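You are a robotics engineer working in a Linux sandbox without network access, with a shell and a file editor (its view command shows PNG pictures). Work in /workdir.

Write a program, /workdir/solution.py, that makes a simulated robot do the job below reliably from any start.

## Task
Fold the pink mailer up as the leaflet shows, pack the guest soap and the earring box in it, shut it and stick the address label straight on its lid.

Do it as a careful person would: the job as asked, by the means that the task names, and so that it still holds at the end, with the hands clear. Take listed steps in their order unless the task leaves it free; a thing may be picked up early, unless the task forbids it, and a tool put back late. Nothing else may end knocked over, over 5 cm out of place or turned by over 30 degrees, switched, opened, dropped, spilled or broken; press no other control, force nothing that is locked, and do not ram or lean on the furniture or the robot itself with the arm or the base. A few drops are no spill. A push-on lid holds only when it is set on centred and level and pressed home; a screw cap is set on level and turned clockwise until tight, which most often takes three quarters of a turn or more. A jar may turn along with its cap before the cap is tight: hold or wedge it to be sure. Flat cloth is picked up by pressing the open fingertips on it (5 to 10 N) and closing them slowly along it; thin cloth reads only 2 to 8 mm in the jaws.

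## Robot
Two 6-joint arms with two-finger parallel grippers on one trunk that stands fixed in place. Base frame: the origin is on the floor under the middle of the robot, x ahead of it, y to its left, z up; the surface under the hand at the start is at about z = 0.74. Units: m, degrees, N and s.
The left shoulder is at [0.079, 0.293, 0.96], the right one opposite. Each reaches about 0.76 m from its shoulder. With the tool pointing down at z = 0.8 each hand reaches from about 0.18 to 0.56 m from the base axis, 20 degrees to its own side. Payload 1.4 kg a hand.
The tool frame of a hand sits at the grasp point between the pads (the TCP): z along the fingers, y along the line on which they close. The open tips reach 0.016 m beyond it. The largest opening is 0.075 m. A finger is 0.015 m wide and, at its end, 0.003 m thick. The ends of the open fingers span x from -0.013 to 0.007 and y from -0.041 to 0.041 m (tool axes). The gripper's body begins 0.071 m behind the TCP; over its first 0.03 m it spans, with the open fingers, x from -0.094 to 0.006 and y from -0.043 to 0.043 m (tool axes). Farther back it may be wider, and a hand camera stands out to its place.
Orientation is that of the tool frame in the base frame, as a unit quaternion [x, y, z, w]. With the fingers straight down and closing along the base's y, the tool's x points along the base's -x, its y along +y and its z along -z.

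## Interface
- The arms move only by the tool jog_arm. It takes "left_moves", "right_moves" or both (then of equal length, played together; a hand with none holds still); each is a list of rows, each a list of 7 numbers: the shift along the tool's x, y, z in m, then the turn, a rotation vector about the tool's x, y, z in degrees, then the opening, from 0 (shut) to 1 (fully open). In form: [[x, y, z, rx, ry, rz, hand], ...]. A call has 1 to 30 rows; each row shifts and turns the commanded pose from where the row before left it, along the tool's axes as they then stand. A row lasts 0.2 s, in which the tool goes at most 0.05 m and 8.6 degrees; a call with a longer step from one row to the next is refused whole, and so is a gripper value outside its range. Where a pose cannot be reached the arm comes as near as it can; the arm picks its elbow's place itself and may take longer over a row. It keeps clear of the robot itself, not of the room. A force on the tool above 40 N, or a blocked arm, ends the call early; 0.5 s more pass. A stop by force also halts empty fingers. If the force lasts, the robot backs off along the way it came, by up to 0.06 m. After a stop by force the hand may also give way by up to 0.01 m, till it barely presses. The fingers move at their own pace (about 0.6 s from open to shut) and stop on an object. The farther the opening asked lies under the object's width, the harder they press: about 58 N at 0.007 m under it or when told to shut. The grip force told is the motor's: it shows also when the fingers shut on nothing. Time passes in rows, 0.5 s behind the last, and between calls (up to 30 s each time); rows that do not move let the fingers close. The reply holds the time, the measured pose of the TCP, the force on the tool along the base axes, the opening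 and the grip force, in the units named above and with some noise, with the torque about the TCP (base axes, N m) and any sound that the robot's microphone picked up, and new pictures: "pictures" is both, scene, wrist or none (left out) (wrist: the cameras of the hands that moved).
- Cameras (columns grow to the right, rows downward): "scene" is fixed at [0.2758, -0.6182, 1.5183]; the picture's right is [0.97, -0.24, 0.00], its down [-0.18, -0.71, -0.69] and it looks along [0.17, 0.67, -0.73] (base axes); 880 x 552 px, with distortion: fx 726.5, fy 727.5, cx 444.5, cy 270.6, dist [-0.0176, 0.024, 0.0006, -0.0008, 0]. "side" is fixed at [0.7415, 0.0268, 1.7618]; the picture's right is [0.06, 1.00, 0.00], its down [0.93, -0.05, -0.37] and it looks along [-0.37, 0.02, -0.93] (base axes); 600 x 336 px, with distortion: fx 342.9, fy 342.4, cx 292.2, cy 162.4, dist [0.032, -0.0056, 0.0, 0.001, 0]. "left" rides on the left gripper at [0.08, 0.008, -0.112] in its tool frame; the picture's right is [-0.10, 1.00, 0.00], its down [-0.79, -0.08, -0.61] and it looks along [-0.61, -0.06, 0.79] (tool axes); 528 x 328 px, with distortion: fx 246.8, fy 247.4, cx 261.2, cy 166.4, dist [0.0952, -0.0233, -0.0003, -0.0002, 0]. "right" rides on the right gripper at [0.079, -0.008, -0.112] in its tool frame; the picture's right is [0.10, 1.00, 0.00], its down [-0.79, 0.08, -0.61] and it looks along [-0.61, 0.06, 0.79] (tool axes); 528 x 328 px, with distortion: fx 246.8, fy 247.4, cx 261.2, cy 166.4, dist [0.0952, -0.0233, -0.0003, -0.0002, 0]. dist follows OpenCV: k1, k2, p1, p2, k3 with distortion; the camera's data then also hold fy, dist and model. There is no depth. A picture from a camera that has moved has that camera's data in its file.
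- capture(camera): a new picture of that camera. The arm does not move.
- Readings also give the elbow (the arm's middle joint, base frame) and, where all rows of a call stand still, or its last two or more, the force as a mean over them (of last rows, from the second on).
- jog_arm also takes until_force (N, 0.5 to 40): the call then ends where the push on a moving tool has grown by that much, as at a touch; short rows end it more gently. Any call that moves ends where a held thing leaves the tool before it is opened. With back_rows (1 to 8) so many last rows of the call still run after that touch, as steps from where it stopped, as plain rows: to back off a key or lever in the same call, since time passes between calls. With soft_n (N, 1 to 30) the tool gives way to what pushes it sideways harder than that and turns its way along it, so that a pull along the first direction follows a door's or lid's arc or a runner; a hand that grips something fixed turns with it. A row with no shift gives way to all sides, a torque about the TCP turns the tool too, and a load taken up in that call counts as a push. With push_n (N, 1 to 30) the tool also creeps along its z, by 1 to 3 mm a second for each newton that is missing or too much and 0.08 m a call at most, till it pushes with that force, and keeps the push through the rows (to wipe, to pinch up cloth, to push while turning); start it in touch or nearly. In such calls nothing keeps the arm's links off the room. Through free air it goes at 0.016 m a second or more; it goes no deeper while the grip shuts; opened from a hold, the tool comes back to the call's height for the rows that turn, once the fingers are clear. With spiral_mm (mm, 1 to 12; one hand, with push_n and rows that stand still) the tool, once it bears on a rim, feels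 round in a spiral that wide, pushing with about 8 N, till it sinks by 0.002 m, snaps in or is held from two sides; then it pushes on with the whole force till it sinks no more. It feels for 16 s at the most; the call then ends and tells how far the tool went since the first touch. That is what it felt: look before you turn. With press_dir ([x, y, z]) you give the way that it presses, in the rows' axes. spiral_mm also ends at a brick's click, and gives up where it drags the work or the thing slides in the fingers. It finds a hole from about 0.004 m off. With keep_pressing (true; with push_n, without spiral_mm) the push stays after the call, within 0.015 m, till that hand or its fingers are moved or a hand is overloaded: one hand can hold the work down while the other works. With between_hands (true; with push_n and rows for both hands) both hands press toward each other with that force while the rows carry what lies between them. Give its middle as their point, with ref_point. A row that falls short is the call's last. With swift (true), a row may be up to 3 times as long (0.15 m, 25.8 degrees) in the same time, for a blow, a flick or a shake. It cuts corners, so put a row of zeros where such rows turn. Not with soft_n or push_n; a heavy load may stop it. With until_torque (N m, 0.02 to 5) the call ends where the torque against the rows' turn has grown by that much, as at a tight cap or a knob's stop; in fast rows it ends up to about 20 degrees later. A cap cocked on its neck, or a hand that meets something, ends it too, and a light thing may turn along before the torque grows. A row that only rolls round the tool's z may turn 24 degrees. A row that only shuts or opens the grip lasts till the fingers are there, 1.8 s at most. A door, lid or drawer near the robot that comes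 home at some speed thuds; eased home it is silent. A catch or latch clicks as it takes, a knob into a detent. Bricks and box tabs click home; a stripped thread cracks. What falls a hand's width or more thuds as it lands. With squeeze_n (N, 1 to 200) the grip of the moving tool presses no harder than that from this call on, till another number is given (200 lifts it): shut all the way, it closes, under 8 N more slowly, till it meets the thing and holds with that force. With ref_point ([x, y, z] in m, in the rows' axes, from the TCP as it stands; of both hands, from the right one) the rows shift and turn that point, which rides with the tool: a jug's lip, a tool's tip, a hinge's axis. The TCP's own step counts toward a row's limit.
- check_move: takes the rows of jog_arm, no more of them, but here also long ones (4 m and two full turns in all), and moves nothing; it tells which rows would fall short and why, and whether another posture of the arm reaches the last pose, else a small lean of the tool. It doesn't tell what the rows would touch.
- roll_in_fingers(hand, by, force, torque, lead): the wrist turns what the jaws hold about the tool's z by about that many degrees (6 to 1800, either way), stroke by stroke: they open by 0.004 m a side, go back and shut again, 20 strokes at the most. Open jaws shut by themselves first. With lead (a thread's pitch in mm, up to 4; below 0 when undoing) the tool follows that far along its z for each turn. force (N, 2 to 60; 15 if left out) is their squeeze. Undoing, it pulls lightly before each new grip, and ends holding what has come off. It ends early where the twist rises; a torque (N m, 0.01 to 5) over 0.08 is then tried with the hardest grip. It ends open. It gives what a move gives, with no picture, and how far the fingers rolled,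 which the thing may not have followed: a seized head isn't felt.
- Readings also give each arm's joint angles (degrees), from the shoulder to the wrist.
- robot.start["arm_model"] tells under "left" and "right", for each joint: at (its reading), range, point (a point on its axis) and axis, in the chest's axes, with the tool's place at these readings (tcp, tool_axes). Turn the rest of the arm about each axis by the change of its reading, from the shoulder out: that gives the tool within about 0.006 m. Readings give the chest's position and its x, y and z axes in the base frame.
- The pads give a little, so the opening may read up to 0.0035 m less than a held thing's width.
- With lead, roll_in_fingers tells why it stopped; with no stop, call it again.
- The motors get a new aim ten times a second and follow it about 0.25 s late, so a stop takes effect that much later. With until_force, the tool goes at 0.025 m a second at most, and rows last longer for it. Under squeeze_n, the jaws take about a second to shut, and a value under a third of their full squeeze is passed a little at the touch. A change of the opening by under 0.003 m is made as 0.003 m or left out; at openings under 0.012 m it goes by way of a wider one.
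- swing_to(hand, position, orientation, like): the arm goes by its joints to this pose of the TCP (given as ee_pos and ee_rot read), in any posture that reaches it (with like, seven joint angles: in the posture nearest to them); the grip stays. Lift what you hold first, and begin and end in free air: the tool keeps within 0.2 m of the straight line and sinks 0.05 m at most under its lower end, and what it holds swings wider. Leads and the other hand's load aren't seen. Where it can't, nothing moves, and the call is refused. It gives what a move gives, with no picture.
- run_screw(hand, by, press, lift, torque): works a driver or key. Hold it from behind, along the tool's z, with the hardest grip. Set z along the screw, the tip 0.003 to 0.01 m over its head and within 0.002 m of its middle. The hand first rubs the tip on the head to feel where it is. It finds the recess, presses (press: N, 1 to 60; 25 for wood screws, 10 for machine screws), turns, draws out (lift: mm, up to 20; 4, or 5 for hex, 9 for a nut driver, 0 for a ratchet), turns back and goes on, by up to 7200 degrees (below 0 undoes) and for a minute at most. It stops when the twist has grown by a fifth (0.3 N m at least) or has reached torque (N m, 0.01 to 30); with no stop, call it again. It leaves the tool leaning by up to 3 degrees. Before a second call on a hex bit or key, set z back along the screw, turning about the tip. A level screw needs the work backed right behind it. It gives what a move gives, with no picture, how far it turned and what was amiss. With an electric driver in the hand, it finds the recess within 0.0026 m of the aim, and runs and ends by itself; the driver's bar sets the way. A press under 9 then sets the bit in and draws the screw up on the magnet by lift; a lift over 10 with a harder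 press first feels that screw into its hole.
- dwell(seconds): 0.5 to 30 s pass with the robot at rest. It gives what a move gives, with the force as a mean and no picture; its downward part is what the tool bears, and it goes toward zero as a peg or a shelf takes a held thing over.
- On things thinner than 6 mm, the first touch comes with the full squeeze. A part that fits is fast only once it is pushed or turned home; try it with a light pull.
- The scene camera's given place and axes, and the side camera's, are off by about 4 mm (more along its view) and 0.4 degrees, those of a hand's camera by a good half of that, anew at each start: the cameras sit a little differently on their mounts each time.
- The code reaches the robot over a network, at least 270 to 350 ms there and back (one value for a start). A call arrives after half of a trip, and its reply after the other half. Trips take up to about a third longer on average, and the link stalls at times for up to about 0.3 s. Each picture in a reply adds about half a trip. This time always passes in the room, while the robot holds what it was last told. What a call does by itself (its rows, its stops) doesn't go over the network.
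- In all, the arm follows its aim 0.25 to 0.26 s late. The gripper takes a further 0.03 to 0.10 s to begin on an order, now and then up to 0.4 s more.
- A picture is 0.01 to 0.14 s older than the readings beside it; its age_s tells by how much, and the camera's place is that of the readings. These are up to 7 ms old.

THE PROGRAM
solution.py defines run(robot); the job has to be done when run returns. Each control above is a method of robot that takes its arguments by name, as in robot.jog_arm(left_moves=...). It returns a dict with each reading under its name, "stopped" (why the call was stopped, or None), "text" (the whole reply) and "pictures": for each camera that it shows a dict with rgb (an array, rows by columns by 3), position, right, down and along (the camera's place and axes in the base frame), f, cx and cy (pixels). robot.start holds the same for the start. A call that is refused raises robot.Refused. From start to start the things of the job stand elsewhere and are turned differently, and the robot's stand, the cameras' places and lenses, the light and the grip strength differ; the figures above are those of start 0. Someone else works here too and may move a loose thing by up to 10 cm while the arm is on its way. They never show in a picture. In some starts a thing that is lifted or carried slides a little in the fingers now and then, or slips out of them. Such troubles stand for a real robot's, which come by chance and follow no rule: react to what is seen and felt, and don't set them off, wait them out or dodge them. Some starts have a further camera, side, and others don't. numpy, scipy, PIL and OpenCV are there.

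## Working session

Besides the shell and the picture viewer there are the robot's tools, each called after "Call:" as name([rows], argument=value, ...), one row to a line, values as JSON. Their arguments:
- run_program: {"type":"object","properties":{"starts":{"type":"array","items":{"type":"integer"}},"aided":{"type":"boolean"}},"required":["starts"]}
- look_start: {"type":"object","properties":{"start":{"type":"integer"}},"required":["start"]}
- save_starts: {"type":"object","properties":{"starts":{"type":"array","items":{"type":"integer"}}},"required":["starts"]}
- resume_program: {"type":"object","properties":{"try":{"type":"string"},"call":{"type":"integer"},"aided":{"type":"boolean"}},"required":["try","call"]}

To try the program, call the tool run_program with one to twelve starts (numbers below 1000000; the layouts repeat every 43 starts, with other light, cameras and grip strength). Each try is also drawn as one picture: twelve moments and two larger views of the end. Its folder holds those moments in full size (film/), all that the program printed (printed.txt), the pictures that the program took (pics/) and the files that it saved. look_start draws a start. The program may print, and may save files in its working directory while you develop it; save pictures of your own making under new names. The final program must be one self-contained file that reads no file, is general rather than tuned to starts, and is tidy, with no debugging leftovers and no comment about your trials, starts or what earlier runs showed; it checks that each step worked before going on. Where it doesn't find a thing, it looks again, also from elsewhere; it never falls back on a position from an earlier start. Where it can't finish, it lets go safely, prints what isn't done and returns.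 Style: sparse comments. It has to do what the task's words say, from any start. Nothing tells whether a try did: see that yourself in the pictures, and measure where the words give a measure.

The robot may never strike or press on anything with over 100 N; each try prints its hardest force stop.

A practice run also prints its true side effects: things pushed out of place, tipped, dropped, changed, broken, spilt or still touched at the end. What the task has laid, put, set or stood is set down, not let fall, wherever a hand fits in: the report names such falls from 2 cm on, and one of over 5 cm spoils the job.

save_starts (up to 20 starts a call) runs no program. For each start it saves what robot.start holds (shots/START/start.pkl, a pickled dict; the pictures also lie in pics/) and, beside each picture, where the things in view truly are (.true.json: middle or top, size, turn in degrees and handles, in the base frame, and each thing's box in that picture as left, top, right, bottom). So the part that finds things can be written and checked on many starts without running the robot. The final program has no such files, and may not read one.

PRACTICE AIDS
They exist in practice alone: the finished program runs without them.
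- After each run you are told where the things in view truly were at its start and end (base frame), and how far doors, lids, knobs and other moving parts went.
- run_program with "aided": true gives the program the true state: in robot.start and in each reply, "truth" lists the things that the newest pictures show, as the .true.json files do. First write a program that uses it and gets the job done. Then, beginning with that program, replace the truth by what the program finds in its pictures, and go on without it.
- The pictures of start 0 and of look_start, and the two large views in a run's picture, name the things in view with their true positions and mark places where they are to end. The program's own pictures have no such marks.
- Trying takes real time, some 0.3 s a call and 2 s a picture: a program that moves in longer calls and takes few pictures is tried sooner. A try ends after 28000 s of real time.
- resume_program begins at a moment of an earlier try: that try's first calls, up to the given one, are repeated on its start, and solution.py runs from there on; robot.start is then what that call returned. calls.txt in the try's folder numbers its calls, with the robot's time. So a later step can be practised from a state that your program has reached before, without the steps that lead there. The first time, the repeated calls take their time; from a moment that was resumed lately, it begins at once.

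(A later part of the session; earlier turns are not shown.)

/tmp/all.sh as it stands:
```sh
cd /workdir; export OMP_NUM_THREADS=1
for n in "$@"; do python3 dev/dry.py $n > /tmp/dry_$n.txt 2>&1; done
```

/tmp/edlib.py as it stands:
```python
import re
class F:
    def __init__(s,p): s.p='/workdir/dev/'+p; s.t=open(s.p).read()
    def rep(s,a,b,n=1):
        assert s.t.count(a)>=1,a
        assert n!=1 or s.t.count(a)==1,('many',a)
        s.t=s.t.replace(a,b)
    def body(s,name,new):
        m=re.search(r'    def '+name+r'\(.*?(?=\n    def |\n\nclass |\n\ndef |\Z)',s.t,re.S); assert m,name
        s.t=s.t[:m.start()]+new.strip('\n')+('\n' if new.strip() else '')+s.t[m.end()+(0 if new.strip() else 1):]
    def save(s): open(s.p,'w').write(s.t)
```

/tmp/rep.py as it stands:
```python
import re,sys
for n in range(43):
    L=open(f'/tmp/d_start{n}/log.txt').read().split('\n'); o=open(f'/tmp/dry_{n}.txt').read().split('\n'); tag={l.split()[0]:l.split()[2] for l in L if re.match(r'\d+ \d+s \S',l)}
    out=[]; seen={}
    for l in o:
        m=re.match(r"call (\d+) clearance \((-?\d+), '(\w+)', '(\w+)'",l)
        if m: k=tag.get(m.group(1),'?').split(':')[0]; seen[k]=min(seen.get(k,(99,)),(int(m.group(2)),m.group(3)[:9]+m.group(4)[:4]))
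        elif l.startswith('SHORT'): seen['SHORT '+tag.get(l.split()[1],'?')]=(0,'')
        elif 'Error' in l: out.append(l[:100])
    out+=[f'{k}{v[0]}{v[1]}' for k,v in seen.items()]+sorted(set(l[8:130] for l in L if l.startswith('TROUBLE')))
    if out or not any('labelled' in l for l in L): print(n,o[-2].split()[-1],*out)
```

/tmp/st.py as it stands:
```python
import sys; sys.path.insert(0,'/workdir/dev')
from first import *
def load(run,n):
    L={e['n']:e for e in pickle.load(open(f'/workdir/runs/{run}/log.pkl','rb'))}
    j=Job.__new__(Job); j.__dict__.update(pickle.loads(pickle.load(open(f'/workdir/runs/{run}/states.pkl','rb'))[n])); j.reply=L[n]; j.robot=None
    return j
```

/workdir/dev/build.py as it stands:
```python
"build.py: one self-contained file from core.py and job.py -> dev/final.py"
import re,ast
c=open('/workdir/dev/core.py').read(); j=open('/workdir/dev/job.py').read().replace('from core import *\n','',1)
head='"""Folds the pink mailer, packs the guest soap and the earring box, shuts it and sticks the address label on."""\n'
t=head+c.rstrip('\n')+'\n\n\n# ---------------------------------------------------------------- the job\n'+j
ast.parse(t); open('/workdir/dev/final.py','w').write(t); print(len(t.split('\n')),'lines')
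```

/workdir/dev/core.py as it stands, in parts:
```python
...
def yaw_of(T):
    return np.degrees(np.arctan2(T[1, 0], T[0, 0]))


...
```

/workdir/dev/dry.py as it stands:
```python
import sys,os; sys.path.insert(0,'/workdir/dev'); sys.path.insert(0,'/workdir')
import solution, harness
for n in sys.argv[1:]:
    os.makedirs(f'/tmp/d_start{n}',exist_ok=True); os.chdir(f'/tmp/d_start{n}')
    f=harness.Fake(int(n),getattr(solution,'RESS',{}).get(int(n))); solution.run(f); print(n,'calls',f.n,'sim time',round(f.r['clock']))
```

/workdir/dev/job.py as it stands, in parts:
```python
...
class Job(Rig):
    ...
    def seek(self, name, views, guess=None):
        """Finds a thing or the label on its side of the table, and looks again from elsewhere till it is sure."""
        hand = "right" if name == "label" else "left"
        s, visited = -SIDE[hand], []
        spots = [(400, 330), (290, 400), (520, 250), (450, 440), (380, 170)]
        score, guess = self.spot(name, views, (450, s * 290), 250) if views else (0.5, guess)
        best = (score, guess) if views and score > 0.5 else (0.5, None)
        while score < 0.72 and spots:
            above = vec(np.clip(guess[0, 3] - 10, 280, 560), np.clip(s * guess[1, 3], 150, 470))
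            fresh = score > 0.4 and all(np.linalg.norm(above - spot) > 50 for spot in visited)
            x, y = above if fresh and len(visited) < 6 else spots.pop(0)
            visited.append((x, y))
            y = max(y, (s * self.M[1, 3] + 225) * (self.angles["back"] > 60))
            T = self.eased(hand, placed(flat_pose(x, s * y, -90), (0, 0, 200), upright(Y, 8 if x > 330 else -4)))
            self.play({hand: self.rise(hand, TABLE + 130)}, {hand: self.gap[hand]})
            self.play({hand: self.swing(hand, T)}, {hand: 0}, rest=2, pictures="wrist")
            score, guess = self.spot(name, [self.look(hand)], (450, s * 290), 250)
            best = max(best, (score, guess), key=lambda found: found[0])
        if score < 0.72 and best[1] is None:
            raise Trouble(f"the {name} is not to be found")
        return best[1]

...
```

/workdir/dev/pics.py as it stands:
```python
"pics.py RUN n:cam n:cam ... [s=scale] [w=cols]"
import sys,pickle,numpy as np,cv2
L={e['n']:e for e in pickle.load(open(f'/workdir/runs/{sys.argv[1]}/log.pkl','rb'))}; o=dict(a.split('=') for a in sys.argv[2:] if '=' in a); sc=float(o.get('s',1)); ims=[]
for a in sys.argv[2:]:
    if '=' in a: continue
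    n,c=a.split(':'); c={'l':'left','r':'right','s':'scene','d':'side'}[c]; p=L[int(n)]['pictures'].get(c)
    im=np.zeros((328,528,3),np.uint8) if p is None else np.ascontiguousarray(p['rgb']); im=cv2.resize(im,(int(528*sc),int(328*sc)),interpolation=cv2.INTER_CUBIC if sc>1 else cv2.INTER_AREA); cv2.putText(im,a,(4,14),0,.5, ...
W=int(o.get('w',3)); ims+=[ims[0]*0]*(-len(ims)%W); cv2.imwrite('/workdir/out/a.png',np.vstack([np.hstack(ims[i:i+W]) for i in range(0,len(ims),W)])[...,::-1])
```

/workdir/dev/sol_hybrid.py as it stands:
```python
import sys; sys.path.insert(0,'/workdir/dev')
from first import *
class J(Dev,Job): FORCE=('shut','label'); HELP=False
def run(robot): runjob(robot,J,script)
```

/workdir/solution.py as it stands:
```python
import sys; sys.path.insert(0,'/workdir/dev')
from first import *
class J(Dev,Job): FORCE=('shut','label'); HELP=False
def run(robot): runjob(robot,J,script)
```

Call:
run_program(starts=[274,292,276,58,73,110], aided=true)

```text
start 274: the program ran to its end; ended at 48 s after 15 calls; force stops 0; side effects: order label is still touched; picture: runs/067_start274/film.png
truly, at the start (base frame, m): pink mailer middle [0.402, -0.146, 0.741], turned -65.0 degrees; guest soap middle [0.253, 0.086, 0.749], turned 37.0 degrees; pink mailer inside top [0.406, -0.144, 0.743], turned -65.0 degrees; earring box middle [0.35, 0.159, 0.749], turned -101.0 degrees; address label middle [0.356, -0.455, 0.815], turned -99.0 degrees; pink mailer left inner wall middle [0.321, 0.027, 0.741], turned to -0.0 degrees (shut 90.0, open 0.0); pink mailer left wall top middle [0.335, -0.003, 0.741], turned to -0.0 degrees (shut 90.0, open 0.0); pink mailer left outer wall middle [0.349, -0.033, 0.741], turned to -0.0 degrees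 (shut 90.0, open 0.0); pink mailer left front ear middle [0.281, -0.078, 0.741], turned to -0.0 degrees (shut 90.0, open 0.0); pink mailer left back ear middle [0.427, -0.009, 0.741], turned to 0.0 degrees (shut 90.0, open 0.0); pink mailer right front ear middle [0.378, -0.282, 0.741], turned to -0.0 degrees (shut 90.0, open 0.0); label feeder middle [0.406, -0.463, 0.777], turned -99.0 degrees; pink mailer front wall middle [0.329, -0.181, 0.741], turned to 0.0 degrees (shut 90.0, open 0.0); pink mailer right outer wall middle [0.455, -0.258, 0.741], turned to -0.0 degrees (shut 90.0, open 0.0); pink mailer right wall top middle [0.47, -0.288, 0.741], turned to -0.0 degrees (shut 90.0, open 0.0); pink mailer left lid wing middle [0.504, 0.018, 0.741], turned to 0.0 degrees (shut 90.0, open 0.0)
truly, at the end (base frame, m): pink mailer middle [0.402, -0.146, 0.741], turned -65.0 degrees; guest soap middle [0.253, 0.086, 0.749], turned 37.0 degrees; pink mailer inside top [0.406, -0.144, 0.743], turned -65.0 degrees; earring box middle [0.35, 0.159, 0.749], turned -101.0 degrees; address label middle [0.343, -0.454, 0.86], turned -96.0 degrees; label feeder middle [0.406, -0.463, 0.777], turned -99.0 degrees; pink mailer right inner wall middle [0.484, -0.318, 0.741], turned to -0.0 degrees (shut 90.0, open 0.0); pink mailer right wall top middle [0.47, -0.288, 0.741], turned to -0.0 degrees (shut 90.0, open 0.0); pink mailer right outer wall middle [0.455, -0.258, 0.741], turned to -0.0 degrees (shut 90.0, open 0.0); pink mailer front wall middle [0.329, -0.181, 0.741], turned to 0.0 degrees (shut 90.0, open 0.0); pink mailer left inner wall middle [0.321, 0.027, 0.741], turned to -0.0 degrees (shut 90.0, open 0.0); pink mailer right back ear middle [0.523, -0.213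, 0.741], turned to 0.0 degrees (shut 90.0, open 0.0); pink mailer left wall top middle [0.335, -0.003, 0.741], turned to -0.0 degrees (shut 90.0, open 0.0); pink mailer left lid wing middle [0.504, 0.018, 0.741], turned to 0.0 degrees (shut 90.0, open 0.0); pink mailer left back ear middle [0.427, -0.009, 0.741], turned to 0.0 degrees (shut 90.0, open 0.0); pink mailer left outer wall middle [0.349, -0.033, 0.741], turned to -0.0 degrees (shut 90.0, open 0.0)
truly, parts that move: pink mailer left inner wall turns from 90 (shut) to 0 (open) degrees: -0 at the start, -0 to -0 on the way, -0 at the end; pink mailer left wall top turns from 90 (shut) to 0 (open) degrees: -0 at the start, -0 to -0 on the way, -0 at the end; pink mailer left outer wall turns from 90 (shut) to 0 (open) degrees: -0 at the start, -0 to -0 on the way, -0 at the end; pink mailer left front ear turns from 90 (shut) to 0 (open) degrees: -0 at the start, -0 to -0 on the way, -0 at the end; pink mailer left back ear turns from 90 (shut) to 0 (open) degrees: 0 at the start, 0 to 0 on the way, 0 at the end; pink mailer right front ear turns from 90 (shut) to 0 (open) degrees: -0 at the start, -0 to -0 on the way, -0 at the end; pink mailer front wall turns from 90 (shut) to 0 (open) degrees: 0 at the start, 0 to 0 on the way, 0 at the end; pink mailer right outer wall turns from 90 (shut) to 0 (open) degrees: -0 at the start, -0 to -0 on the way, -0 at the end

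start 292: the program ran to its end; ended at 48 s after 15 calls; force stops 0; side effects: order label is still touched; picture: runs/067_start292/film.png
truly, at the start (base frame, m): pink mailer middle [0.402, -0.063, 0.741], turned 66.0 degrees; guest soap middle [0.458, 0.283, 0.749], turned 144.0 degrees; pink mailer inside top [0.399, -0.061, 0.743], turned 66.0 degrees; earring box middle [0.566, 0.23, 0.749], turned -142.0 degrees; address label middle [0.377, -0.353, 0.815], turned -105.0 degrees; pink mailer right lid wing middle [0.297, 0.099, 0.741], turned to 0.0 degrees (shut 90.0, open 0.0); pink mailer right back ear middle [0.375, 0.073, 0.741], turned to 0.0 degrees (shut 90.0, open 0.0); pink mailer lid middle [0.254, 0.004, 0.741], turned to -0.0 degrees (shut 90.0, open 0.0); pink mailer left back ear middle [0.283, -0.132, 0.741], turned to 0.0 degrees (shut 90.0, open 0.0); pink mailer back wall middle [0.328, -0.029, 0.741], turned to -0.0 degrees (shut 90.0, open 0.0); pink mailer left outer wall middle [0.351, -0.176, 0.741], turned to -0.0 degrees (shut 90.0, open 0.0); pink mailer left wall top middle [0.337, -0.206, 0.741], turned to -0.0 degrees (shut 90.0, open 0.0); pink mailer right outer wall middle [0.454, 0.05, 0.741], turned to -0.0 degrees (shut 90.0, open 0.0); pink mailer right wall top middle [0.468, 0.081, 0.741], turned to -0.0 degrees (shut 90.0, open 0.0); pink mailer left inner wall middle [0.324, -0.236, 0.741], turned to -0.0 degrees (shut 90.0, open 0.0); pink mailer tuck flap middle [0.185, 0.036, 0.741], turned to -0.0 degrees (shut 90.0, open 0.0)
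truly, at the end (base frame, m): pink mailer middle [0.402, -0.063, 0.741], turned 66.0 degrees; guest soap middle [0.458, 0.283, 0.749], turned 144.0 degrees; pink mailer inside top [0.399, -0.061, 0.743], turned 66.0 degrees; earring box middle [0.566, 0.23, 0.749], turned -142.0 degrees; address label middle [0.367, -0.352, 0.859], turned -103.0 degrees; label feeder middle [0.425, -0.366, 0.777], turned -105.0 degrees; pink mailer left inner wall middle [0.324, -0.236, 0.741], turned to -0.0 degrees (shut 90.0, open 0.0); pink mailer left wall top middle [0.337, -0.206, 0.741], turned to -0.0 degrees (shut 90.0, open 0.0); pink mailer left front ear middle [0.429, -0.198, 0.741], turned to -0.0 degrees (shut 90.0, open 0.0); pink mailer left outer wall middle [0.351, -0.176, 0.741], turned to -0.0 degrees (shut 90.0, open 0.0); pink mailer left back ear middle [0.283, -0.132, 0.741], turned to 0.0 degrees (shut 90.0, open 0.0); pink mailer right lid wing middle [0.297, 0.099, 0.741], turned to 0.0 degrees (shut 90.0, open 0.0); pink mailer right inner wall middle [0.481, 0.111, 0.741], turned to -0.0 degrees (shut 90.0, open 0.0); pink mailer right back ear middle [0.375, 0.073, 0.741], turned to 0.0 degrees (shut 90.0, open 0.0); pink mailer right wall top middle [0.468, 0.081, 0.741], turned to -0.0 degrees (shut 90.0, open 0.0); pink mailer front wall middle [0.477, -0.096, 0.741], turned to 0.0 degrees (shut 90.0, open 0.0)
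truly, parts that move: pink mailer right lid wing turns from 90 (shut) to 0 (open) degrees: 0 at the start, 0 to 0 on the way, 0 at the end; pink mailer right back ear turns from 90 (shut) to 0 (open) degrees: 0 at the start, 0 to 0 on the way, 0 at the end; pink mailer lid turns from 90 (shut) to 0 (open) degrees: -0 at the start, -0 to -0 on the way, -0 at the end; pink mailer left back ear turns from 90 (shut) to 0 (open) degrees: 0 at the start, 0 to 0 on the way, 0 at the end; pink mailer back wall turns from 90 (shut) to 0 (open) degrees: -0 at the start, -0 to -0 on the way, -0 at the end; pink mailer left outer wall turns from 90 (shut) to 0 (open) degrees: -0 at the start, -0 to -0 on the way, -0 at the end; pink mailer left wall top turns from 90 (shut) to 0 (open) degrees: -0 at the start, -0 to -0 on the way, -0 at the end; pink mailer right outer wall turns from 90 (shut) to 0 (open) degrees: -0 at the start, -0 to -0 on the way, -0 at the end

start 276: the program ran to its end; ended at 64 s after 21 calls; force stops 0; side effects: order label is still touched; picture: runs/067_start276/film.png
truly, at the start (base frame, m): pink mailer middle [0.361, -0.016, 0.741], turned -96.0 degrees; guest soap middle [0.591, 0.206, 0.749], turned 6.0 degrees; pink mailer inside top [0.365, -0.017, 0.743], turned -96.0 degrees; earring box middle [0.331, 0.255, 0.749], turned -107.0 degrees; address label middle [0.414, -0.447, 0.815], turned -123.0 degrees; pink mailer right inner wall middle [0.341, -0.206, 0.741], turned to -0.0 degrees (shut 90.0, open 0.0); pink mailer right wall top middle [0.344, -0.173, 0.741], turned to -0.0 degrees (shut 90.0, open 0.0); pink mailer left inner wall middle [0.381, 0.174, 0.741], turned to -0.0 degrees (shut 90.0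, open 0.0); pink mailer left wall top middle [0.378, 0.141, 0.741], turned to -0.0 degrees (shut 90.0, open 0.0); pink mailer right outer wall middle [0.348, -0.14, 0.741], turned to -0.0 degrees (shut 90.0, open 0.0); pink mailer left outer wall middle [0.374, 0.107, 0.741], turned to -0.0 degrees (shut 90.0, open 0.0); pink mailer left front ear middle [0.293, 0.104, 0.741], turned to -0.0 degrees (shut 90.0, open 0.0); pink mailer right back ear middle [0.429, -0.137, 0.741], turned to 0.0 degrees (shut 90.0, open 0.0); pink mailer right front ear middle [0.269, -0.12, 0.741], turned to -0.0 degrees (shut 90.0, open 0.0); pink mailer left back ear middle [0.453, 0.087, 0.741], turned to 0.0 degrees (shut 90.0, open 0.0); pink mailer right lid wing middle [0.512, -0.137, 0.741], turned to 0.0 degrees (shut 90.0, open 0.0)
truly, at the end (base frame, m): pink mailer middle [0.361, -0.016, 0.741], turned -96.0 degrees; guest soap middle [0.591, 0.206, 0.749], turned 6.0 degrees; pink mailer inside top [0.365, -0.017, 0.743], turned -96.0 degrees; earring box middle [0.331, 0.255, 0.749], turned -107.0 degrees; address label middle [0.409, -0.442, 0.856], turned -127.0 degrees; label feeder middle [0.455, -0.474, 0.777], turned -124.0 degrees; pink mailer right inner wall middle [0.341, -0.206, 0.741], turned to -0.0 degrees (shut 90.0, open 0.0); pink mailer left inner wall middle [0.381, 0.174, 0.741], turned to -0.0 degrees (shut 90.0, open 0.0); pink mailer right wall top middle [0.344, -0.173, 0.741], turned to -0.0 degrees (shut 90.0, open 0.0); pink mailer left wall top middle [0.378, 0.141, 0.741], turned to -0.0 degrees (shut 90.0, open 0.0); pink mailer right back ear middle [0.429, -0.137, 0.741], turned to 0.0 degrees (shut 90.0, open 0.0); pink mailer left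 outer wall middle [0.374, 0.107, 0.741], turned to -0.0 degrees (shut 90.0, open 0.0); pink mailer right outer wall middle [0.348, -0.14, 0.741], turned to -0.0 degrees (shut 90.0, open 0.0); pink mailer left front ear middle [0.293, 0.104, 0.741], turned to -0.0 degrees (shut 90.0, open 0.0); pink mailer right lid wing middle [0.512, -0.137, 0.741], turned to 0.0 degrees (shut 90.0, open 0.0); pink mailer left back ear middle [0.453, 0.087, 0.741], turned to 0.0 degrees (shut 90.0, open 0.0)
truly, parts that move: pink mailer right inner wall turns from 90 (shut) to 0 (open) degrees: -0 at the start, -0 to -0 on the way, -0 at the end; pink mailer right wall top turns from 90 (shut) to 0 (open) degrees: -0 at the start, -0 to -0 on the way, -0 at the end; pink mailer left inner wall turns from 90 (shut) to 0 (open) degrees: -0 at the start, -0 to -0 on the way, -0 at the end; pink mailer left wall top turns from 90 (shut) to 0 (open) degrees: -0 at the start, -0 to -0 on the way, -0 at the end; pink mailer right outer wall turns from 90 (shut) to 0 (open) degrees: -0 at the start, -0 to -0 on the way, -0 at the end; pink mailer left outer wall turns from 90 (shut) to 0 (open) degrees: -0 at the start, -0 to -0 on the way, -0 at the end; pink mailer left front ear turns from 90 (shut) to 0 (open) degrees: -0 at the start, -0 to -0 on the way, -0 at the end; pink mailer right back ear turns from 90 (shut) to 0 (open) degrees: 0 at the start, 0 to 0 on the way, 0 at the end

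start 58: the program ran to its end; ended at 68 s after 25 calls; force stops 0; side effects: order label is still touched; picture: runs/067_start58/film.png
truly, at the start (base frame, m): pink mailer middle [0.446, -0.047, 0.741], turned -40.0 degrees; guest soap middle [0.41, 0.249, 0.749], turned -5.0 degrees; pink mailer inside top [0.449, -0.044, 0.743], turned -40.0 degrees; earring box middle [0.302, 0.231, 0.749], turned 81.0 degrees; address label middle [0.31, -0.46, 0.815], turned -62.0 degrees; pink mailer left inner wall middle [0.299, 0.075, 0.741], turned to -0.0 degrees (shut 90.0, open 0.0); pink mailer left wall top middle [0.325, 0.054, 0.741], turned to -0.0 degrees (shut 90.0, open 0.0); pink mailer left outer wall middle [0.351, 0.032, 0.741], turned to -0.0 degrees (shut 90.0, open 0.0); pink mailer front wall middle [0.394, -0.11, 0.741], turned to 0.0 degrees (shut 90.0, open 0.0); pink mailer left back ear middle [0.411, 0.087, 0.741], turned to 0.0 degrees (shut 90.0, open 0.0); pink mailer right front ear middle [0.481, -0.181, 0.741], turned to -0.0 degrees (shut 90.0, open 0.0); pink mailer left front ear middle [0.308, -0.037, 0.741], turned to -0.0 degrees (shut 90.0, open 0.0); pink mailer left lid wing middle [0.469, 0.145, 0.741], turned to 0.0 degrees (shut 90.0, open 0.0); pink mailer back wall middle [0.499, 0.016, 0.741], turned to -0.0 degrees (shut 90.0, open 0.0); pink mailer right outer wall middle [0.542, -0.126, 0.741], turned to -0.0 degrees (shut 90.0, open 0.0); pink mailer right wall top middle [0.568, -0.148, 0.741], turned to -0.0 degrees (shut 90.0, open 0.0)
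truly, at the end (base frame, m): pink mailer middle [0.446, -0.047, 0.741], turned -40.0 degrees; guest soap middle [0.41, 0.249, 0.749], turned -5.0 degrees; pink mailer inside top [0.449, -0.044, 0.743], turned -40.0 degrees; earring box middle [0.302, 0.231, 0.749], turned 81.0 degrees; address label middle [0.304, -0.462, 0.86], turned -58.0 degrees; label feeder middle [0.354, -0.436, 0.777], turned -62.0 degrees; pink mailer left lid wing middle [0.469, 0.145, 0.741], turned to 0.0 degrees (shut 90.0, open 0.0); pink mailer left back ear middle [0.411, 0.087, 0.741], turned to 0.0 degrees (shut 90.0, open 0.0); pink mailer left inner wall middle [0.299, 0.075, 0.741], turned to -0.0 degrees (shut 90.0, open 0.0); pink mailer left wall top middle [0.325, 0.054, 0.741], turned to -0.0 degrees (shut 90.0, open 0.0); pink mailer tuck flap middle [0.599, 0.137, 0.741], turned to -0.0 degrees (shut 90.0, open 0.0); pink mailer left outer wall middle [0.351, 0.032, 0.741], turned to -0.0 degrees (shut 90.0, open 0.0); pink mailer lid middle [0.55, 0.078, 0.741], turned to -0.0 degrees (shut 90.0, open 0.0); pink mailer right front ear middle [0.481, -0.181, 0.741], turned to -0.0 degrees (shut 90.0, open 0.0); pink mailer back wall middle [0.499, 0.016, 0.741], turned to -0.0 degrees (shut 90.0, open 0.0); pink mailer front wall middle [0.394, -0.11, 0.741], turned to 0.0 degrees (shut 90.0, open 0.0)
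truly, parts that move: pink mailer left inner wall turns from 90 (shut) to 0 (open) degrees: -0 at the start, -0 to -0 on the way, -0 at the end; pink mailer left wall top turns from 90 (shut) to 0 (open) degrees: -0 at the start, -0 to -0 on the way, -0 at the end; pink mailer left outer wall turns from 90 (shut) to 0 (open) degrees: -0 at the start, -0 to -0 on the way, -0 at the end; pink mailer front wall turns from 90 (shut) to 0 (open) degrees: 0 at the start, 0 to 0 on the way, 0 at the end; pink mailer left back ear turns from 90 (shut) to 0 (open) degrees: 0 at the start, 0 to 0 on the way, 0 at the end; pink mailer right front ear turns from 90 (shut) to 0 (open) degrees: -0 at the start, -0 to -0 on the way, -0 at the end; pink mailer left front ear turns from 90 (shut) to 0 (open) degrees: -0 at the start, -0 to -0 on the way, -0 at the end; pink mailer left lid wing turns from 90 (shut) to 0 (open) degrees: 0 at the start, 0 to 0 on the way, 0 at the end

start 73: the program ran to its end; ended at 49 s after 15 calls; force stops 0; side effects: order label is still touched; picture: runs/067_start73/film.png
truly, at the start (base frame, m): pink mailer middle [0.277, -0.112, 0.741], turned -138.0 degrees; guest soap middle [0.338, 0.334, 0.749], turned 85.0 degrees; pink mailer inside top [0.28, -0.115, 0.743], turned -138.0 degrees; earring box middle [0.496, 0.115, 0.749], turned -86.0 degrees; address label middle [0.305, -0.491, 0.815], turned -66.0 degrees; pink mailer back wall middle [0.332, -0.173, 0.741], turned to -0.0 degrees (shut 90.0, open 0.0); pink mailer lid middle [0.385, -0.234, 0.741], turned to -0.0 degrees (shut 90.0, open 0.0); pink mailer right back ear middle [0.247, -0.247, 0.741], turned to 0.0 degrees (shut 90.0, open 0.0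); pink mailer right lid wing middle [0.307, -0.303, 0.741], turned to 0.0 degrees (shut 90.0, open 0.0); pink mailer tuck flap middle [0.436, -0.291, 0.741], turned to -0.0 degrees (shut 90.0, open 0.0); pink mailer left lid wing middle [0.463, -0.164, 0.741], turned to 0.0 degrees (shut 90.0, open 0.0); pink mailer left back ear middle [0.415, -0.098, 0.741], turned to 0.0 degrees (shut 90.0, open 0.0); pink mailer right outer wall middle [0.184, -0.194, 0.741], turned to -0.0 degrees (shut 90.0, open 0.0); pink mailer right wall top middle [0.159, -0.217, 0.741], turned to -0.0 degrees (shut 90.0, open 0.0); pink mailer left outer wall middle [0.37, -0.03, 0.741], turned to -0.0 degrees (shut 90.0, open 0.0); pink mailer front wall middle [0.223, -0.051, 0.741], turned to 0.0 degrees (shut 90.0, open 0.0)
truly, at the end (base frame, m): pink mailer middle [0.277, -0.112, 0.741], turned -138.0 degrees; guest soap middle [0.338, 0.334, 0.749], turned 85.0 degrees; pink mailer inside top [0.28, -0.115, 0.743], turned -138.0 degrees; earring box middle [0.496, 0.115, 0.749], turned -86.0 degrees; address label middle [0.297, -0.496, 0.859], turned -62.0 degrees; label feeder middle [0.351, -0.471, 0.777], turned -66.0 degrees; pink mailer right lid wing middle [0.307, -0.303, 0.741], turned to 0.0 degrees (shut 90.0, open 0.0); pink mailer tuck flap middle [0.436, -0.291, 0.741], turned to -0.0 degrees (shut 90.0, open 0.0); pink mailer right back ear middle [0.247, -0.247, 0.741], turned to 0.0 degrees (shut 90.0, open 0.0); pink mailer lid middle [0.385, -0.234, 0.741], turned to -0.0 degrees (shut 90.0, open 0.0); pink mailer left front ear middle [0.308, 0.023, 0.741], turned to -0.0 degrees (shut 90.0, open 0.0); pink mailer right inner wall middle [0.135, -0.239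, 0.741], turned to -0.0 degrees (shut 90.0, open 0.0); pink mailer left inner wall middle [0.42, 0.015, 0.741], turned to -0.0 degrees (shut 90.0, open 0.0); pink mailer right wall top middle [0.159, -0.217, 0.741], turned to -0.0 degrees (shut 90.0, open 0.0); pink mailer right outer wall middle [0.184, -0.194, 0.741], turned to -0.0 degrees (shut 90.0, open 0.0); pink mailer left wall top middle [0.395, -0.007, 0.741], turned to -0.0 degrees (shut 90.0, open 0.0)
truly, parts that move: pink mailer back wall turns from 90 (shut) to 0 (open) degrees: -0 at the start, -0 to -0 on the way, -0 at the end; pink mailer lid turns from 90 (shut) to 0 (open) degrees: -0 at the start, -0 to -0 on the way, -0 at the end; pink mailer right back ear turns from 90 (shut) to 0 (open) degrees: 0 at the start, 0 to 0 on the way, 0 at the end; pink mailer right lid wing turns from 90 (shut) to 0 (open) degrees: 0 at the start, 0 to 0 on the way, 0 at the end; pink mailer tuck flap turns from 90 (shut) to 0 (open) degrees: -0 at the start, -0 to -0 on the way, -0 at the end; pink mailer left lid wing turns from 90 (shut) to 0 (open) degrees: 0 at the start, 0 to 0 on the way, 0 at the end; pink mailer left back ear turns from 90 (shut) to 0 (open) degrees: 0 at the start, 0 to 0 on the way, 0 at the end; pink mailer right outer wall turns from 90 (shut) to 0 (open) degrees: -0 at the start, -0 to -0 on the way, -0 at the end

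start 110: the program ran to its end; ended at 49 s after 15 calls; force stops 0; side effects: order label is still touched; picture: runs/067_start110/film.png
truly, at the start (base frame, m): pink mailer middle [0.471, -0.206, 0.741], turned -14.0 degrees; guest soap middle [0.408, 0.128, 0.749], turned 31.0 degrees; pink mailer inside top [0.472, -0.202, 0.743], turned -14.0 degrees; earring box middle [0.626, 0.135, 0.749], turned 71.0 degrees; address label middle [0.423, -0.399, 0.815], turned -107.0 degrees; pink mailer left front ear middle [0.342, -0.256, 0.741], turned to -0.0 degrees (shut 90.0, open 0.0); pink mailer left wall top middle [0.318, -0.167, 0.741], turned to -0.0 degrees (shut 90.0, open 0.0); pink mailer left outer wall middle [0.35, -0.175, 0.741], turned to -0.0 degrees (shut 90.0, open 0.0); pink mailer left inner wall middle [0.286, -0.159, 0.741], turned to -0.0 degrees (shut 90.0, open 0.0); pink mailer front wall middle [0.45, -0.285, 0.741], turned to 0.0 degrees (shut 90.0, open 0.0); pink mailer left back ear middle [0.382, -0.1, 0.741], turned to 0.0 degrees (shut 90.0, open 0.0); label feeder middle [0.471, -0.414, 0.777], turned -107.0 degrees; pink mailer back wall middle [0.491, -0.127, 0.741], turned to -0.0 degrees (shut 90.0, open 0.0); pink mailer left lid wing middle [0.41, -0.023, 0.741], turned to 0.0 degrees (shut 90.0, open 0.0); pink mailer right front ear middle [0.559, -0.312, 0.741], turned to -0.0 degrees (shut 90.0, open 0.0); pink mailer lid middle [0.511, -0.049, 0.741], turned to -0.0 degrees (shut 90.0, open 0.0)
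truly, at the end (base frame, m): pink mailer middle [0.471, -0.206, 0.741], turned -14.0 degrees; guest soap middle [0.408, 0.128, 0.749], turned 31.0 degrees; pink mailer inside top [0.472, -0.202, 0.743], turned -14.0 degrees; earring box middle [0.626, 0.135, 0.749], turned 71.0 degrees; address label middle [0.422, -0.398, 0.86], turned -109.0 degrees; label feeder middle [0.471, -0.414, 0.777], turned -108.0 degrees; pink mailer front wall middle [0.45, -0.285, 0.741], turned to 0.0 degrees (shut 90.0, open 0.0); pink mailer left front ear middle [0.342, -0.256, 0.741], turned to -0.0 degrees (shut 90.0, open 0.0); pink mailer right front ear middle [0.559, -0.312, 0.741], turned to -0.0 degrees (shut 90.0, open 0.0); pink mailer left outer wall middle [0.35, -0.175, 0.741], turned to -0.0 degrees (shut 90.0, open 0.0); pink mailer left wall top middle [0.318, -0.167, 0.741], turned to -0.0 degrees (shut 90.0, open 0.0); pink mailer right outer wall middle [0.591, -0.237, 0.741], turned to -0.0 degrees (shut 90.0, open 0.0); pink mailer left inner wall middle [0.286, -0.159, 0.741], turned to -0.0 degrees (shut 90.0, open 0.0); pink mailer right wall top middle [0.623, -0.245, 0.741], turned to -0.0 degrees (shut 90.0, open 0.0); pink mailer back wall middle [0.491, -0.127, 0.741], turned to -0.0 degrees (shut 90.0, open 0.0); pink mailer left back ear middle [0.382, -0.1, 0.741], turned to 0.0 degrees (shut 90.0, open 0.0)
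truly, parts that move: pink mailer left front ear turns from 90 (shut) to 0 (open) degrees: -0 at the start, -0 to -0 on the way, -0 at the end; pink mailer left wall top turns from 90 (shut) to 0 (open) degrees: -0 at the start, -0 to -0 on the way, -0 at the end; pink mailer left outer wall turns from 90 (shut) to 0 (open) degrees: -0 at the start, -0 to -0 on the way, -0 at the end; pink mailer left inner wall turns from 90 (shut) to 0 (open) degrees: -0 at the start, -0 to -0 on the way, -0 at the end; pink mailer front wall turns from 90 (shut) to 0 (open) degrees: 0 at the start, 0 to 0 on the way, 0 at the end; pink mailer left back ear turns from 90 (shut) to 0 (open) degrees: 0 at the start, 0 to 0 on the way, 0 at the end; pink mailer back wall turns from 90 (shut) to 0 (open) degrees: -0 at the start, -0 to -0 on the way, -0 at the end; pink mailer left lid wing turns from 90 (shut) to 0 (open) degrees: 0 at the start, 0 to 0 on the way, 0 at the end
```

```bash
cd /workdir; for s in 274 292 276 58 73 110; do echo "-- $s: $(grep -E 'TROUBLE|pitch|GOT|Error' runs/067_start$s/log.txt | tr '\n' '|') takes: $(grep -c take_label runs/067_start$s/log.txt)"; done; python3 dev/show.py 067_start58 take_label | sed -E 's/ [A-Z][A-Za-z]*=-?[0-9]+//g' | cut -c1-160
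cp dev/sol_hybrid.py solution.py; export OMP_NUM_THREADS=1; (sh /tmp/all.sh $(seq 0 2 42) & sh /tmp/all.sh $(seq 1 2 41); wait); python3 /tmp/rep.py | cut -c1-170; python3 dev/build.py && cp dev/final.py solution.py; wc -l solution.py
```

```text
-- 274: pitch 54.0|## GOT IT| takes: 8
-- 292: pitch 54.0|## GOT IT| takes: 8
-- 276: pitch 30.0|TROUBLE the label is not where it was ['take_label:1363']|pitch 38.0|## GOT IT| takes: 10
-- 58: pitch 54.0|TROUBLE the label is not where it was ['take_label:1363']|pitch 38.0|## GOT IT| takes: 10
-- 73: pitch 46.0|## GOT IT| takes: 8
-- 110: pitch 15.0|## GOT IT| takes: 8
== 067_start58

10 31s take_label:1358 l[-316 248 170] F[2 3 0] w75 r[-199 -114 142] F[0 2 1] w0 M(7,19,1)  | find label -0.05 [-642   72  -69]
18 48s take_label:1358 l[-313 250 173] F[2 3 1] w75 r[161 -408 141] F[4 0 0] w0 M(7,19,1)  | find label 0.90 [ 2 -2  0]
19 53s take_label:1369 r[180 -462 76] F[-1 1 2] w24 M(7,19,1) 
20 55s take_label:1370 r[180 -429 72] F[3 -4 -2] w24 M(7,19,1) 
21 56s take_label:1373 r[183 -432 79] F[2 -2 -2] w20 M(7,19,1) label(163,-402,76,-22,t0) 
22 59s take_label:1375 r[184 -431 81] F[1 -1 -2] w0 M(7,19,1) label(162,-402,82,-22,t0) 
23 62s take_label:1376 r[183 -430 87] F[1 -2 -2] w0 M(7,19,1) label(160,-399,87,-22,t0) 
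24 64s take_label:1378 r[190 -421 104] F[1 -1 -3] w0 M(7,19,1) label(171,-390,96,-27,t20) 
25 68s take_label:1381 r[183 -431 135] F[-3 3 1] w0 M(7,19,1) label(160,-409,120,-18,t42) 
## GOT IT
wall 54
5 542 fold_back_ear23bodyfing
6 543 slide23rightcamFEED
7 603 slide23rightcamFEED watch22rightcamFEED
9 620 watch19rightbodyFEED slide19rightbodyFEED
13 559 slide21rightcamFEED watch22rightcamFEED
16 586 slide20rightcamFEED
19 587 slide20rightcamFEED watch20rightcamFEED
23 579 lay_label19rightbodyFEED
24 599 slide19rightcamFEED watch20rightcamFEED
26 607 slide23rightcamFEED watch23rightcamFEED
29 596 lay_label22rightbodyFEED
30 576 watch18righttipLEAF slide16righttipLEAF
34 617 watch22rightcamFEED slide20rightcamFEED
35 588 slide21rightcamFEED watch20rightcamFEED
40 604 slide23rightcamFEED lay_label20rightbodyFEED
2416 lines
2415 solution.py
```

```bash
cd /workdir; python3 dev/show.py 067_start58 1-18 | sed -E 's/ [A-Z][A-Za-z]*=-?[0-9]+//g' | cut -c1-200; python3 dev/pics.py 067_start58 5:r 6:r 6:s 10:r 0:s 12:r s=0.9; python3 - <<'E'
import sys; sys.path.insert(0,'/workdir/dev')
exec(open('/tmp/st.py').read())
for n in (6,9,10,17):
    j=load('067_start58',n); print(n,j.feeder is not None and (j.feeder[:2,3],yaw_of(j.feeder)), j.leaflet is not None and (j.leaflet[:2,3],yaw_of(j.leaflet)))
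E
```

```text
== 067_start58

1 3s calibrate:214 l[-138 105 171] F[-6 -1 -1] w75 r[77 -157 171] F[1 1 1] w75 M(1,-5,-0) 
2 6s calibrate:214 l[-80 173 114] F[-6 -3 0] w75 r[148 -97 111] F[0 3 1] w75 M(5,8,0) 
3 10s calibrate:214 l[-158 36 109] F[4 1 -1] w75 r[0 -152 108] F[2 3 0] w75 M(7,8,0) 
4 14s calibrate:214 l[-124 138 101] F[-1 1 2] w75 r[100 -129 101] F[0 0 1] w75 M(6,13,0)  | calibrated True bias [ -7.8 -18.5  -0.7  -0.6] [ 1.  -1.   1.9  1.4  0.2  3.6] [-0.2  0.3  0.7  4.   2.  -2.
5 18s survey:1171 l[-319 172 239] F[0 0 -2] w0 r[47 -255 240] F[0 0 -2] w0 M(8,19,1) 
6 20s survey:1171 l[-255 222 242] F[2 3 2] w0 r[105 -201 240] F[3 3 1] w0 M(8,19,1)  | find soap 0.76 [ 13 -16   1] | find box 0.70 [ 8 -2 14]
7 22s seek:1207 l[-255 223 242] F[1 2 2] w0 M(8,19,1) 
8 24s seek:1208 l[-298 124 204] F[-4 -1 -2] w0 M(8,19,1)  | find box 0.91 [ 3  2 -1] | find label 0.80 [-439  136  -27]
9 27s retreat:301 l[-162 128 167] F[-4 -1 -2] w0 r[103 -176 167] F[-4 -2 -2] w0 M(8,19,1)  | seeF 0.93 0.0s [ 1 -1  0]
## prepare 27s [428.1 -57. ] -41 242.0 [ 660.9 -105.7]
pitch 54.0
10 31s take_label:1358 l[-316 248 170] F[2 3 0] w75 r[-199 -114 142] F[0 2 1] w0 M(7,19,1)  | find label -0.05 [-642   72  -69]
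11 32s seek:1207 r[-199 -114 142] F[0 2 1] w0 M(7,19,1) 
12 35s seek:1208 r[-52 -168 199] F[0 0 -1] w0 M(7,19,1)  | find label 0.23 [-42 351  44]
13 36s seek:1207 r[-52 -168 199] F[0 -1 -2] w0 M(7,19,1) 
14 39s seek:1208 r[155 -225 199] F[-5 -3 -1] w0 M(7,19,1)  | find label 0.13 [-26 318 -51]
15 40s seek:1207 r[155 -225 199] F[-3 -3 -1] w0 M(7,19,1) 
16 42s seek:1208 r[122 -349 199] F[3 1 0] w0 M(7,19,1)  | find label 0.91 [ 1 -3 -1]
TROUBLE the label is not where it was ['take_label:1363']
17 45s retreat:301 l[-167 128 167] F[-3 -2 -1] w0 r[103 -179 168] F[1 0 2] w0 M(7,19,1) 
pitch 38.0
18 48s take_label:1358 l[-313 250 173] F[2 3 1] w75 r[161 -408 141] F[4 0 0] w0 M(7,19,1)  | find label 0.90 [ 2 -2  0]
6 False (array([ 660.9, -105.7]), np.float64(-102.0))
9 (array([206. , -15.3]), np.float64(-90.0)) (array([ 660.9, -105.7]), np.float64(-102.0))
10 (array([206. , -15.3]), np.float64(-90.0)) (array([ 660.9, -105.7]), np.float64(-102.0))
17 (array([ 286., -470.]), np.float64(-63.3)) (array([ 660.9, -105.7]), np.float64(-102.0))
```

View /workdir/out/a.png

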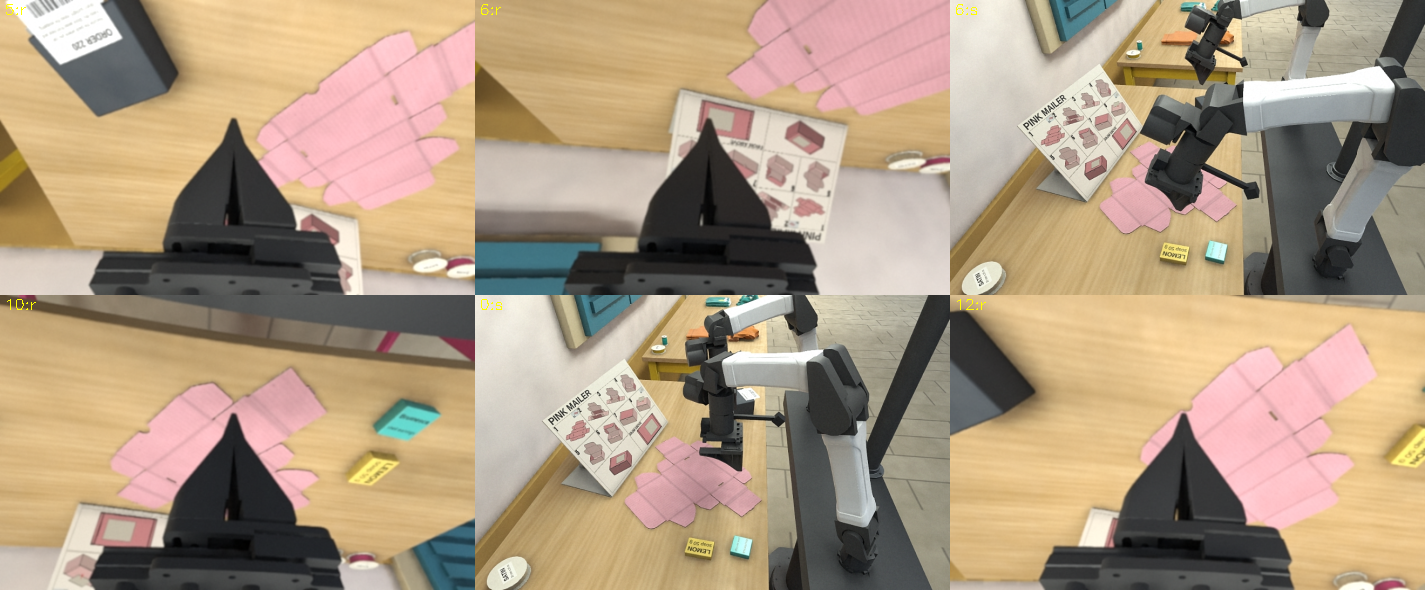

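```bash
cd /workdir; cat > /tmp/e3.py <<'E'
exec(open('/tmp/edlib.py').read())
f=F('job.py')
f.rep("""        best = (score, guess) if views and score > 0.5 else (0.5, None)
""","""        if name == "label":
            # From afar the robot's white arm looks much like it.
            score = min(score, 0.55)
        best = (score, guess) if views and score > 0.5 else (0.5, None)
""")
f.save()
E
python3 /tmp/e3.py; sed -n '/def seek/,/def until/p' dev/job.py; cat > /tmp/labs.py <<'E'
import sys,pickle,glob,re
for d in sorted(glob.glob('/workdir/runs/0[56]*')):
    try: t=open(d+'/log.txt').read()
    except: continue
    a=t.split('## prepare')[0]
    if 'find label' in a: 
        m=re.findall(r'find label (\S+) \[(.*?)\]',a); print(d[-12:],' | '.join(f"{s} {' '.join(e.split())}" for s,e in m), ' || soap', re.findall(r'find soap (\S+) \[(.*?)\]',a)[-1], 'box', re.findall(r'find box (\S+) \[(.*?)\]',a)[-1])
E
python3 /tmp/labs.py | sed "s/  */ /g; s/[(),']//g" | cut -c1-150 | tail -52
```

```text
    def seek(self, name, views, guess=None):
        """Finds a thing or the label on its side of the table, and looks again from elsewhere till it is sure."""
        hand = "right" if name == "label" else "left"
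        s, visited = -SIDE[hand], []
        spots = [(400, 330), (290, 400), (520, 250), (450, 440), (380, 170)]
        score, guess = self.spot(name, views, (450, s * 290), 250) if views else (0.5, guess)
        if name == "label":
            # From afar the robot's white arm looks much like it.
            score = min(score, 0.55)
        best = (score, guess) if views and score > 0.5 else (0.5, None)
        while score < 0.72 and spots:
            above = vec(np.clip(guess[0, 3] - 10, 280, 560), np.clip(s * guess[1, 3], 150, 470))
            fresh = score > 0.4 and all(np.linalg.norm(above - spot) > 50 for spot in visited)
            x, y = above if fresh and len(visited) < 6 else spots.pop(0)
            visited.append((x, y))
            y = max(y, (s * self.M[1, 3] + 225) * (self.angles["back"] > 60))
            T = self.eased(hand, placed(flat_pose(x, s * y, -90), (0, 0, 200), upright(Y, 8 if x > 330 else -4)))
            self.play({hand: self.rise(hand, TABLE + 130)}, {hand: self.gap[hand]})
            self.play({hand: self.swing(hand, T)}, {hand: 0}, rest=2, pictures="wrist")
            score, guess = self.spot(name, [self.look(hand)], (450, s * 290), 250)
            best = max(best, (score, guess), key=lambda found: found[0])
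        if score < 0.72 and best[1] is None:
            raise Trouble(f"the {name} is not to be found")
        return best[1]

    def until(self, done, step, *args, creases=(), tries=3):
059_start190 0.80 -15 4 2 || soap 0.76 -1 0 4 box 0.80  0 -3 -1
059_start191 0.65 1 7 1 | 0.73 3 -4 1 || soap 0.92 -2 0 -1 box 0.71 1 0 0
059_start192 0.84 6 -4 -1 || soap 0.78 -8 -1 -5 box 0.83  1 3 -4
059_start193 0.64 -5 4 -5 | 0.73 2 -2 -1 || soap 0.80  0 0 -1 box 0.79 -1 -3 0
059_start194 0.69 6 5 2 | 0.71 4 -3 0 || soap 0.88 3 1 0 box 0.82  4 -4 -1
060_start184 0.73 2 1 0 || soap 0.84  4 -1 1 box 0.86  5 -4 1
060_start186 0.84 4 -1 1 || soap 0.84 1 1 0 box 0.90  1 -2 2
060_start187 0.69 2 -2 -1 | 0.85 1 -2 0 || soap 0.82  3 -16 -3 box 0.85 7 1 0
060_start188 0.78 1 -5 0 || soap 0.80 -1 4 1 box 0.83 11 6 -1
060_start192 0.86 6 -3 -1 || soap 0.74  -9 -1 -11 box 0.82  1 6 -4
060_start193 0.67 -9 4 5 | 0.87 3 -3 0 || soap 0.82 -2 2 0 box 0.80 -1 -3 0
060_start195 0.60 -5 -8 -1 | 0.89 1 -4 0 || soap 0.84  2 -3 -4 box 0.83 -8 6 -1
060_start196 0.81 -2 2 0 || soap 0.81  3 1 -2 box 0.82  3 -1 -1
060_start197 0.72 3 -1 0 || soap 0.79 3 1 1 box 0.85 -2 1 1
060_start198 0.86 4 20 0 || soap 0.91  2 2 -1 box 0.83 20 2 -1
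060_start199 0.74 -10 13 -1 || soap 0.89  2 0 -1 box 0.85 -1 0 -1
060_start200 0.90 4 3 1 || soap 0.82  2 -4 1 box 0.84 0 5 1
061_start201 0.89 -1 2 1 || soap 0.86  3 -5 1 box 0.83  -2 -12 5
061_start202 0.86 -1 1 0 || soap 0.78 -21 3 -2 box 0.77 -3 5 7
061_start203 0.85 -2 1 1 || soap 0.80 -1 -6 3 box 0.83  8 3 -1
061_start204 0.80 -10 10 1 || soap 0.88  4 -4 -1 box 0.74  6 -3 2
061_start205 0.72 1 -9 -2 | 0.88 0 -2 0 || soap 0.85 1 5 1 box 0.84  1 -2 1
061_start206 0.87 1 9 0 || soap 0.76  0 -5 0 box 0.76 -4 1 -2
061_start207 0.77 -10 -7 0 || soap 0.79 -29 12 1 box 0.82  -2 -12 2
061_start208 0.67 0 0 4 | 0.84 2 -1 0 || soap 0.85  1 5 -2 box 0.87 1 2 1
061_start209 0.86 4 1 0 || soap 0.73 -3 -6 -1 box 0.75 -4 2 -2
061_start210 0.83 0 6 0 || soap 0.86 2 0 1 box 0.80  4 0 -1
061_start211 0.76 0 -4 0 || soap 0.75 10 9 -3 box 0.77 11 8 -6
061_start212 0.80 4 11 0 || soap 0.87  2 -1 -1 box 0.81 0 0 1
063_start216 0.77 16 -12 -6 || soap 0.79 -4 3 0 box 0.81 -11 15 -4
063_start217 0.73 -2 -6 0 || soap 0.82  -7 -11 0 box 0.84 11 2 1
063_start218 0.83 -15 10 1 || soap 0.87  0 -2 -1 box 0.81 -12 -1 2
063_start223 0.80 -6 12 -3 || soap 0.73 -10 -2 5 box 0.48  -14 -485 -34
063_start224 0.71 4 2 -4 | 0.88 -1 5 0 || soap 0.76 -13 6 0 box 0.78  6 -13 5
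066_start259 0.89 14 -9 -3 || soap 0.78 23 19 -4 box 0.77 -30 11 -3
066_start260 0.86 1 -6 0 || soap 0.81 -1 -5 1 box 0.81 0 1 0
066_start261 0.87 1 6 1 || soap 0.86 -1 3 0 box 0.87 1 0 0
066_start266 0.87 -9 15 1 || soap 0.73 -6 -4 -1 box 0.86  6 1 -1
066_start267 0.83 5 3 0 || soap 0.78 -2 -4 1 box 0.86 2 2 1
066_start268 0.68 3 4 1 | 0.86 0 1 1 || soap 0.85  0 0 -1 box 0.84 2 4 2
066_start272 0.69 1 -1 1 | 0.86 2 -4 2 || soap 0.81 3 4 0 box 0.88  1 -2 1
066_start274 0.87 2 -9 2 || soap 0.86  1 -4 -2 box 0.87 -4 4 4
066_start276 0.84 -25 9 0 || soap 0.83  1 0 -1 box 0.74 -31 -6 1
066_start281 0.77 7 -3 0 || soap 0.84  3 3 -1 box 0.80 -2 -6 -1
066_start288 0.71 -1 0 0 | 0.92 -3 0 1 || soap 0.83 -7 -2 -1 box 0.80 -4 3 3
066_start292 0.77 0 -1 0 || soap 0.82  4 9 -5 box 0.76  3 4 -10
067_start110 0.77 -2 4 -3 || soap 0.77 4 2 0 box 0.81 -2 -8 -2
067_start274 0.88 1 -8 0 || soap 0.86  1 -3 -2 box 0.86 -3 4 4
067_start276 0.84 -24 9 1 || soap 0.85  0 -1 0 box 0.74 -31 -6 1
067_start292 0.75 1 -1 0 || soap 0.79  8 12 -1 box 0.79  6 9 -3
/067_start58 0.80 -439 136 -27 || soap 0.76  13 -16 1 box 0.91  3 2 -1
/067_start73 0.82 -1 0 1 || soap 0.78 -11 4 -2 box 0.78 0 4 0
```

```bash
cd /workdir; cp dev/sol_hybrid.py solution.py; export OMP_NUM_THREADS=1; python3 dev/dry.py 15 | tail -1; python3 dev/build.py && cp dev/final.py solution.py && cp dev/final.py dev/final_068.py; python3 -m pyflakes solution.py 2>/dev/null | head; python3 -c "import solution"
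```

```text
15 calls 195 sim time 587
2419 lines
```

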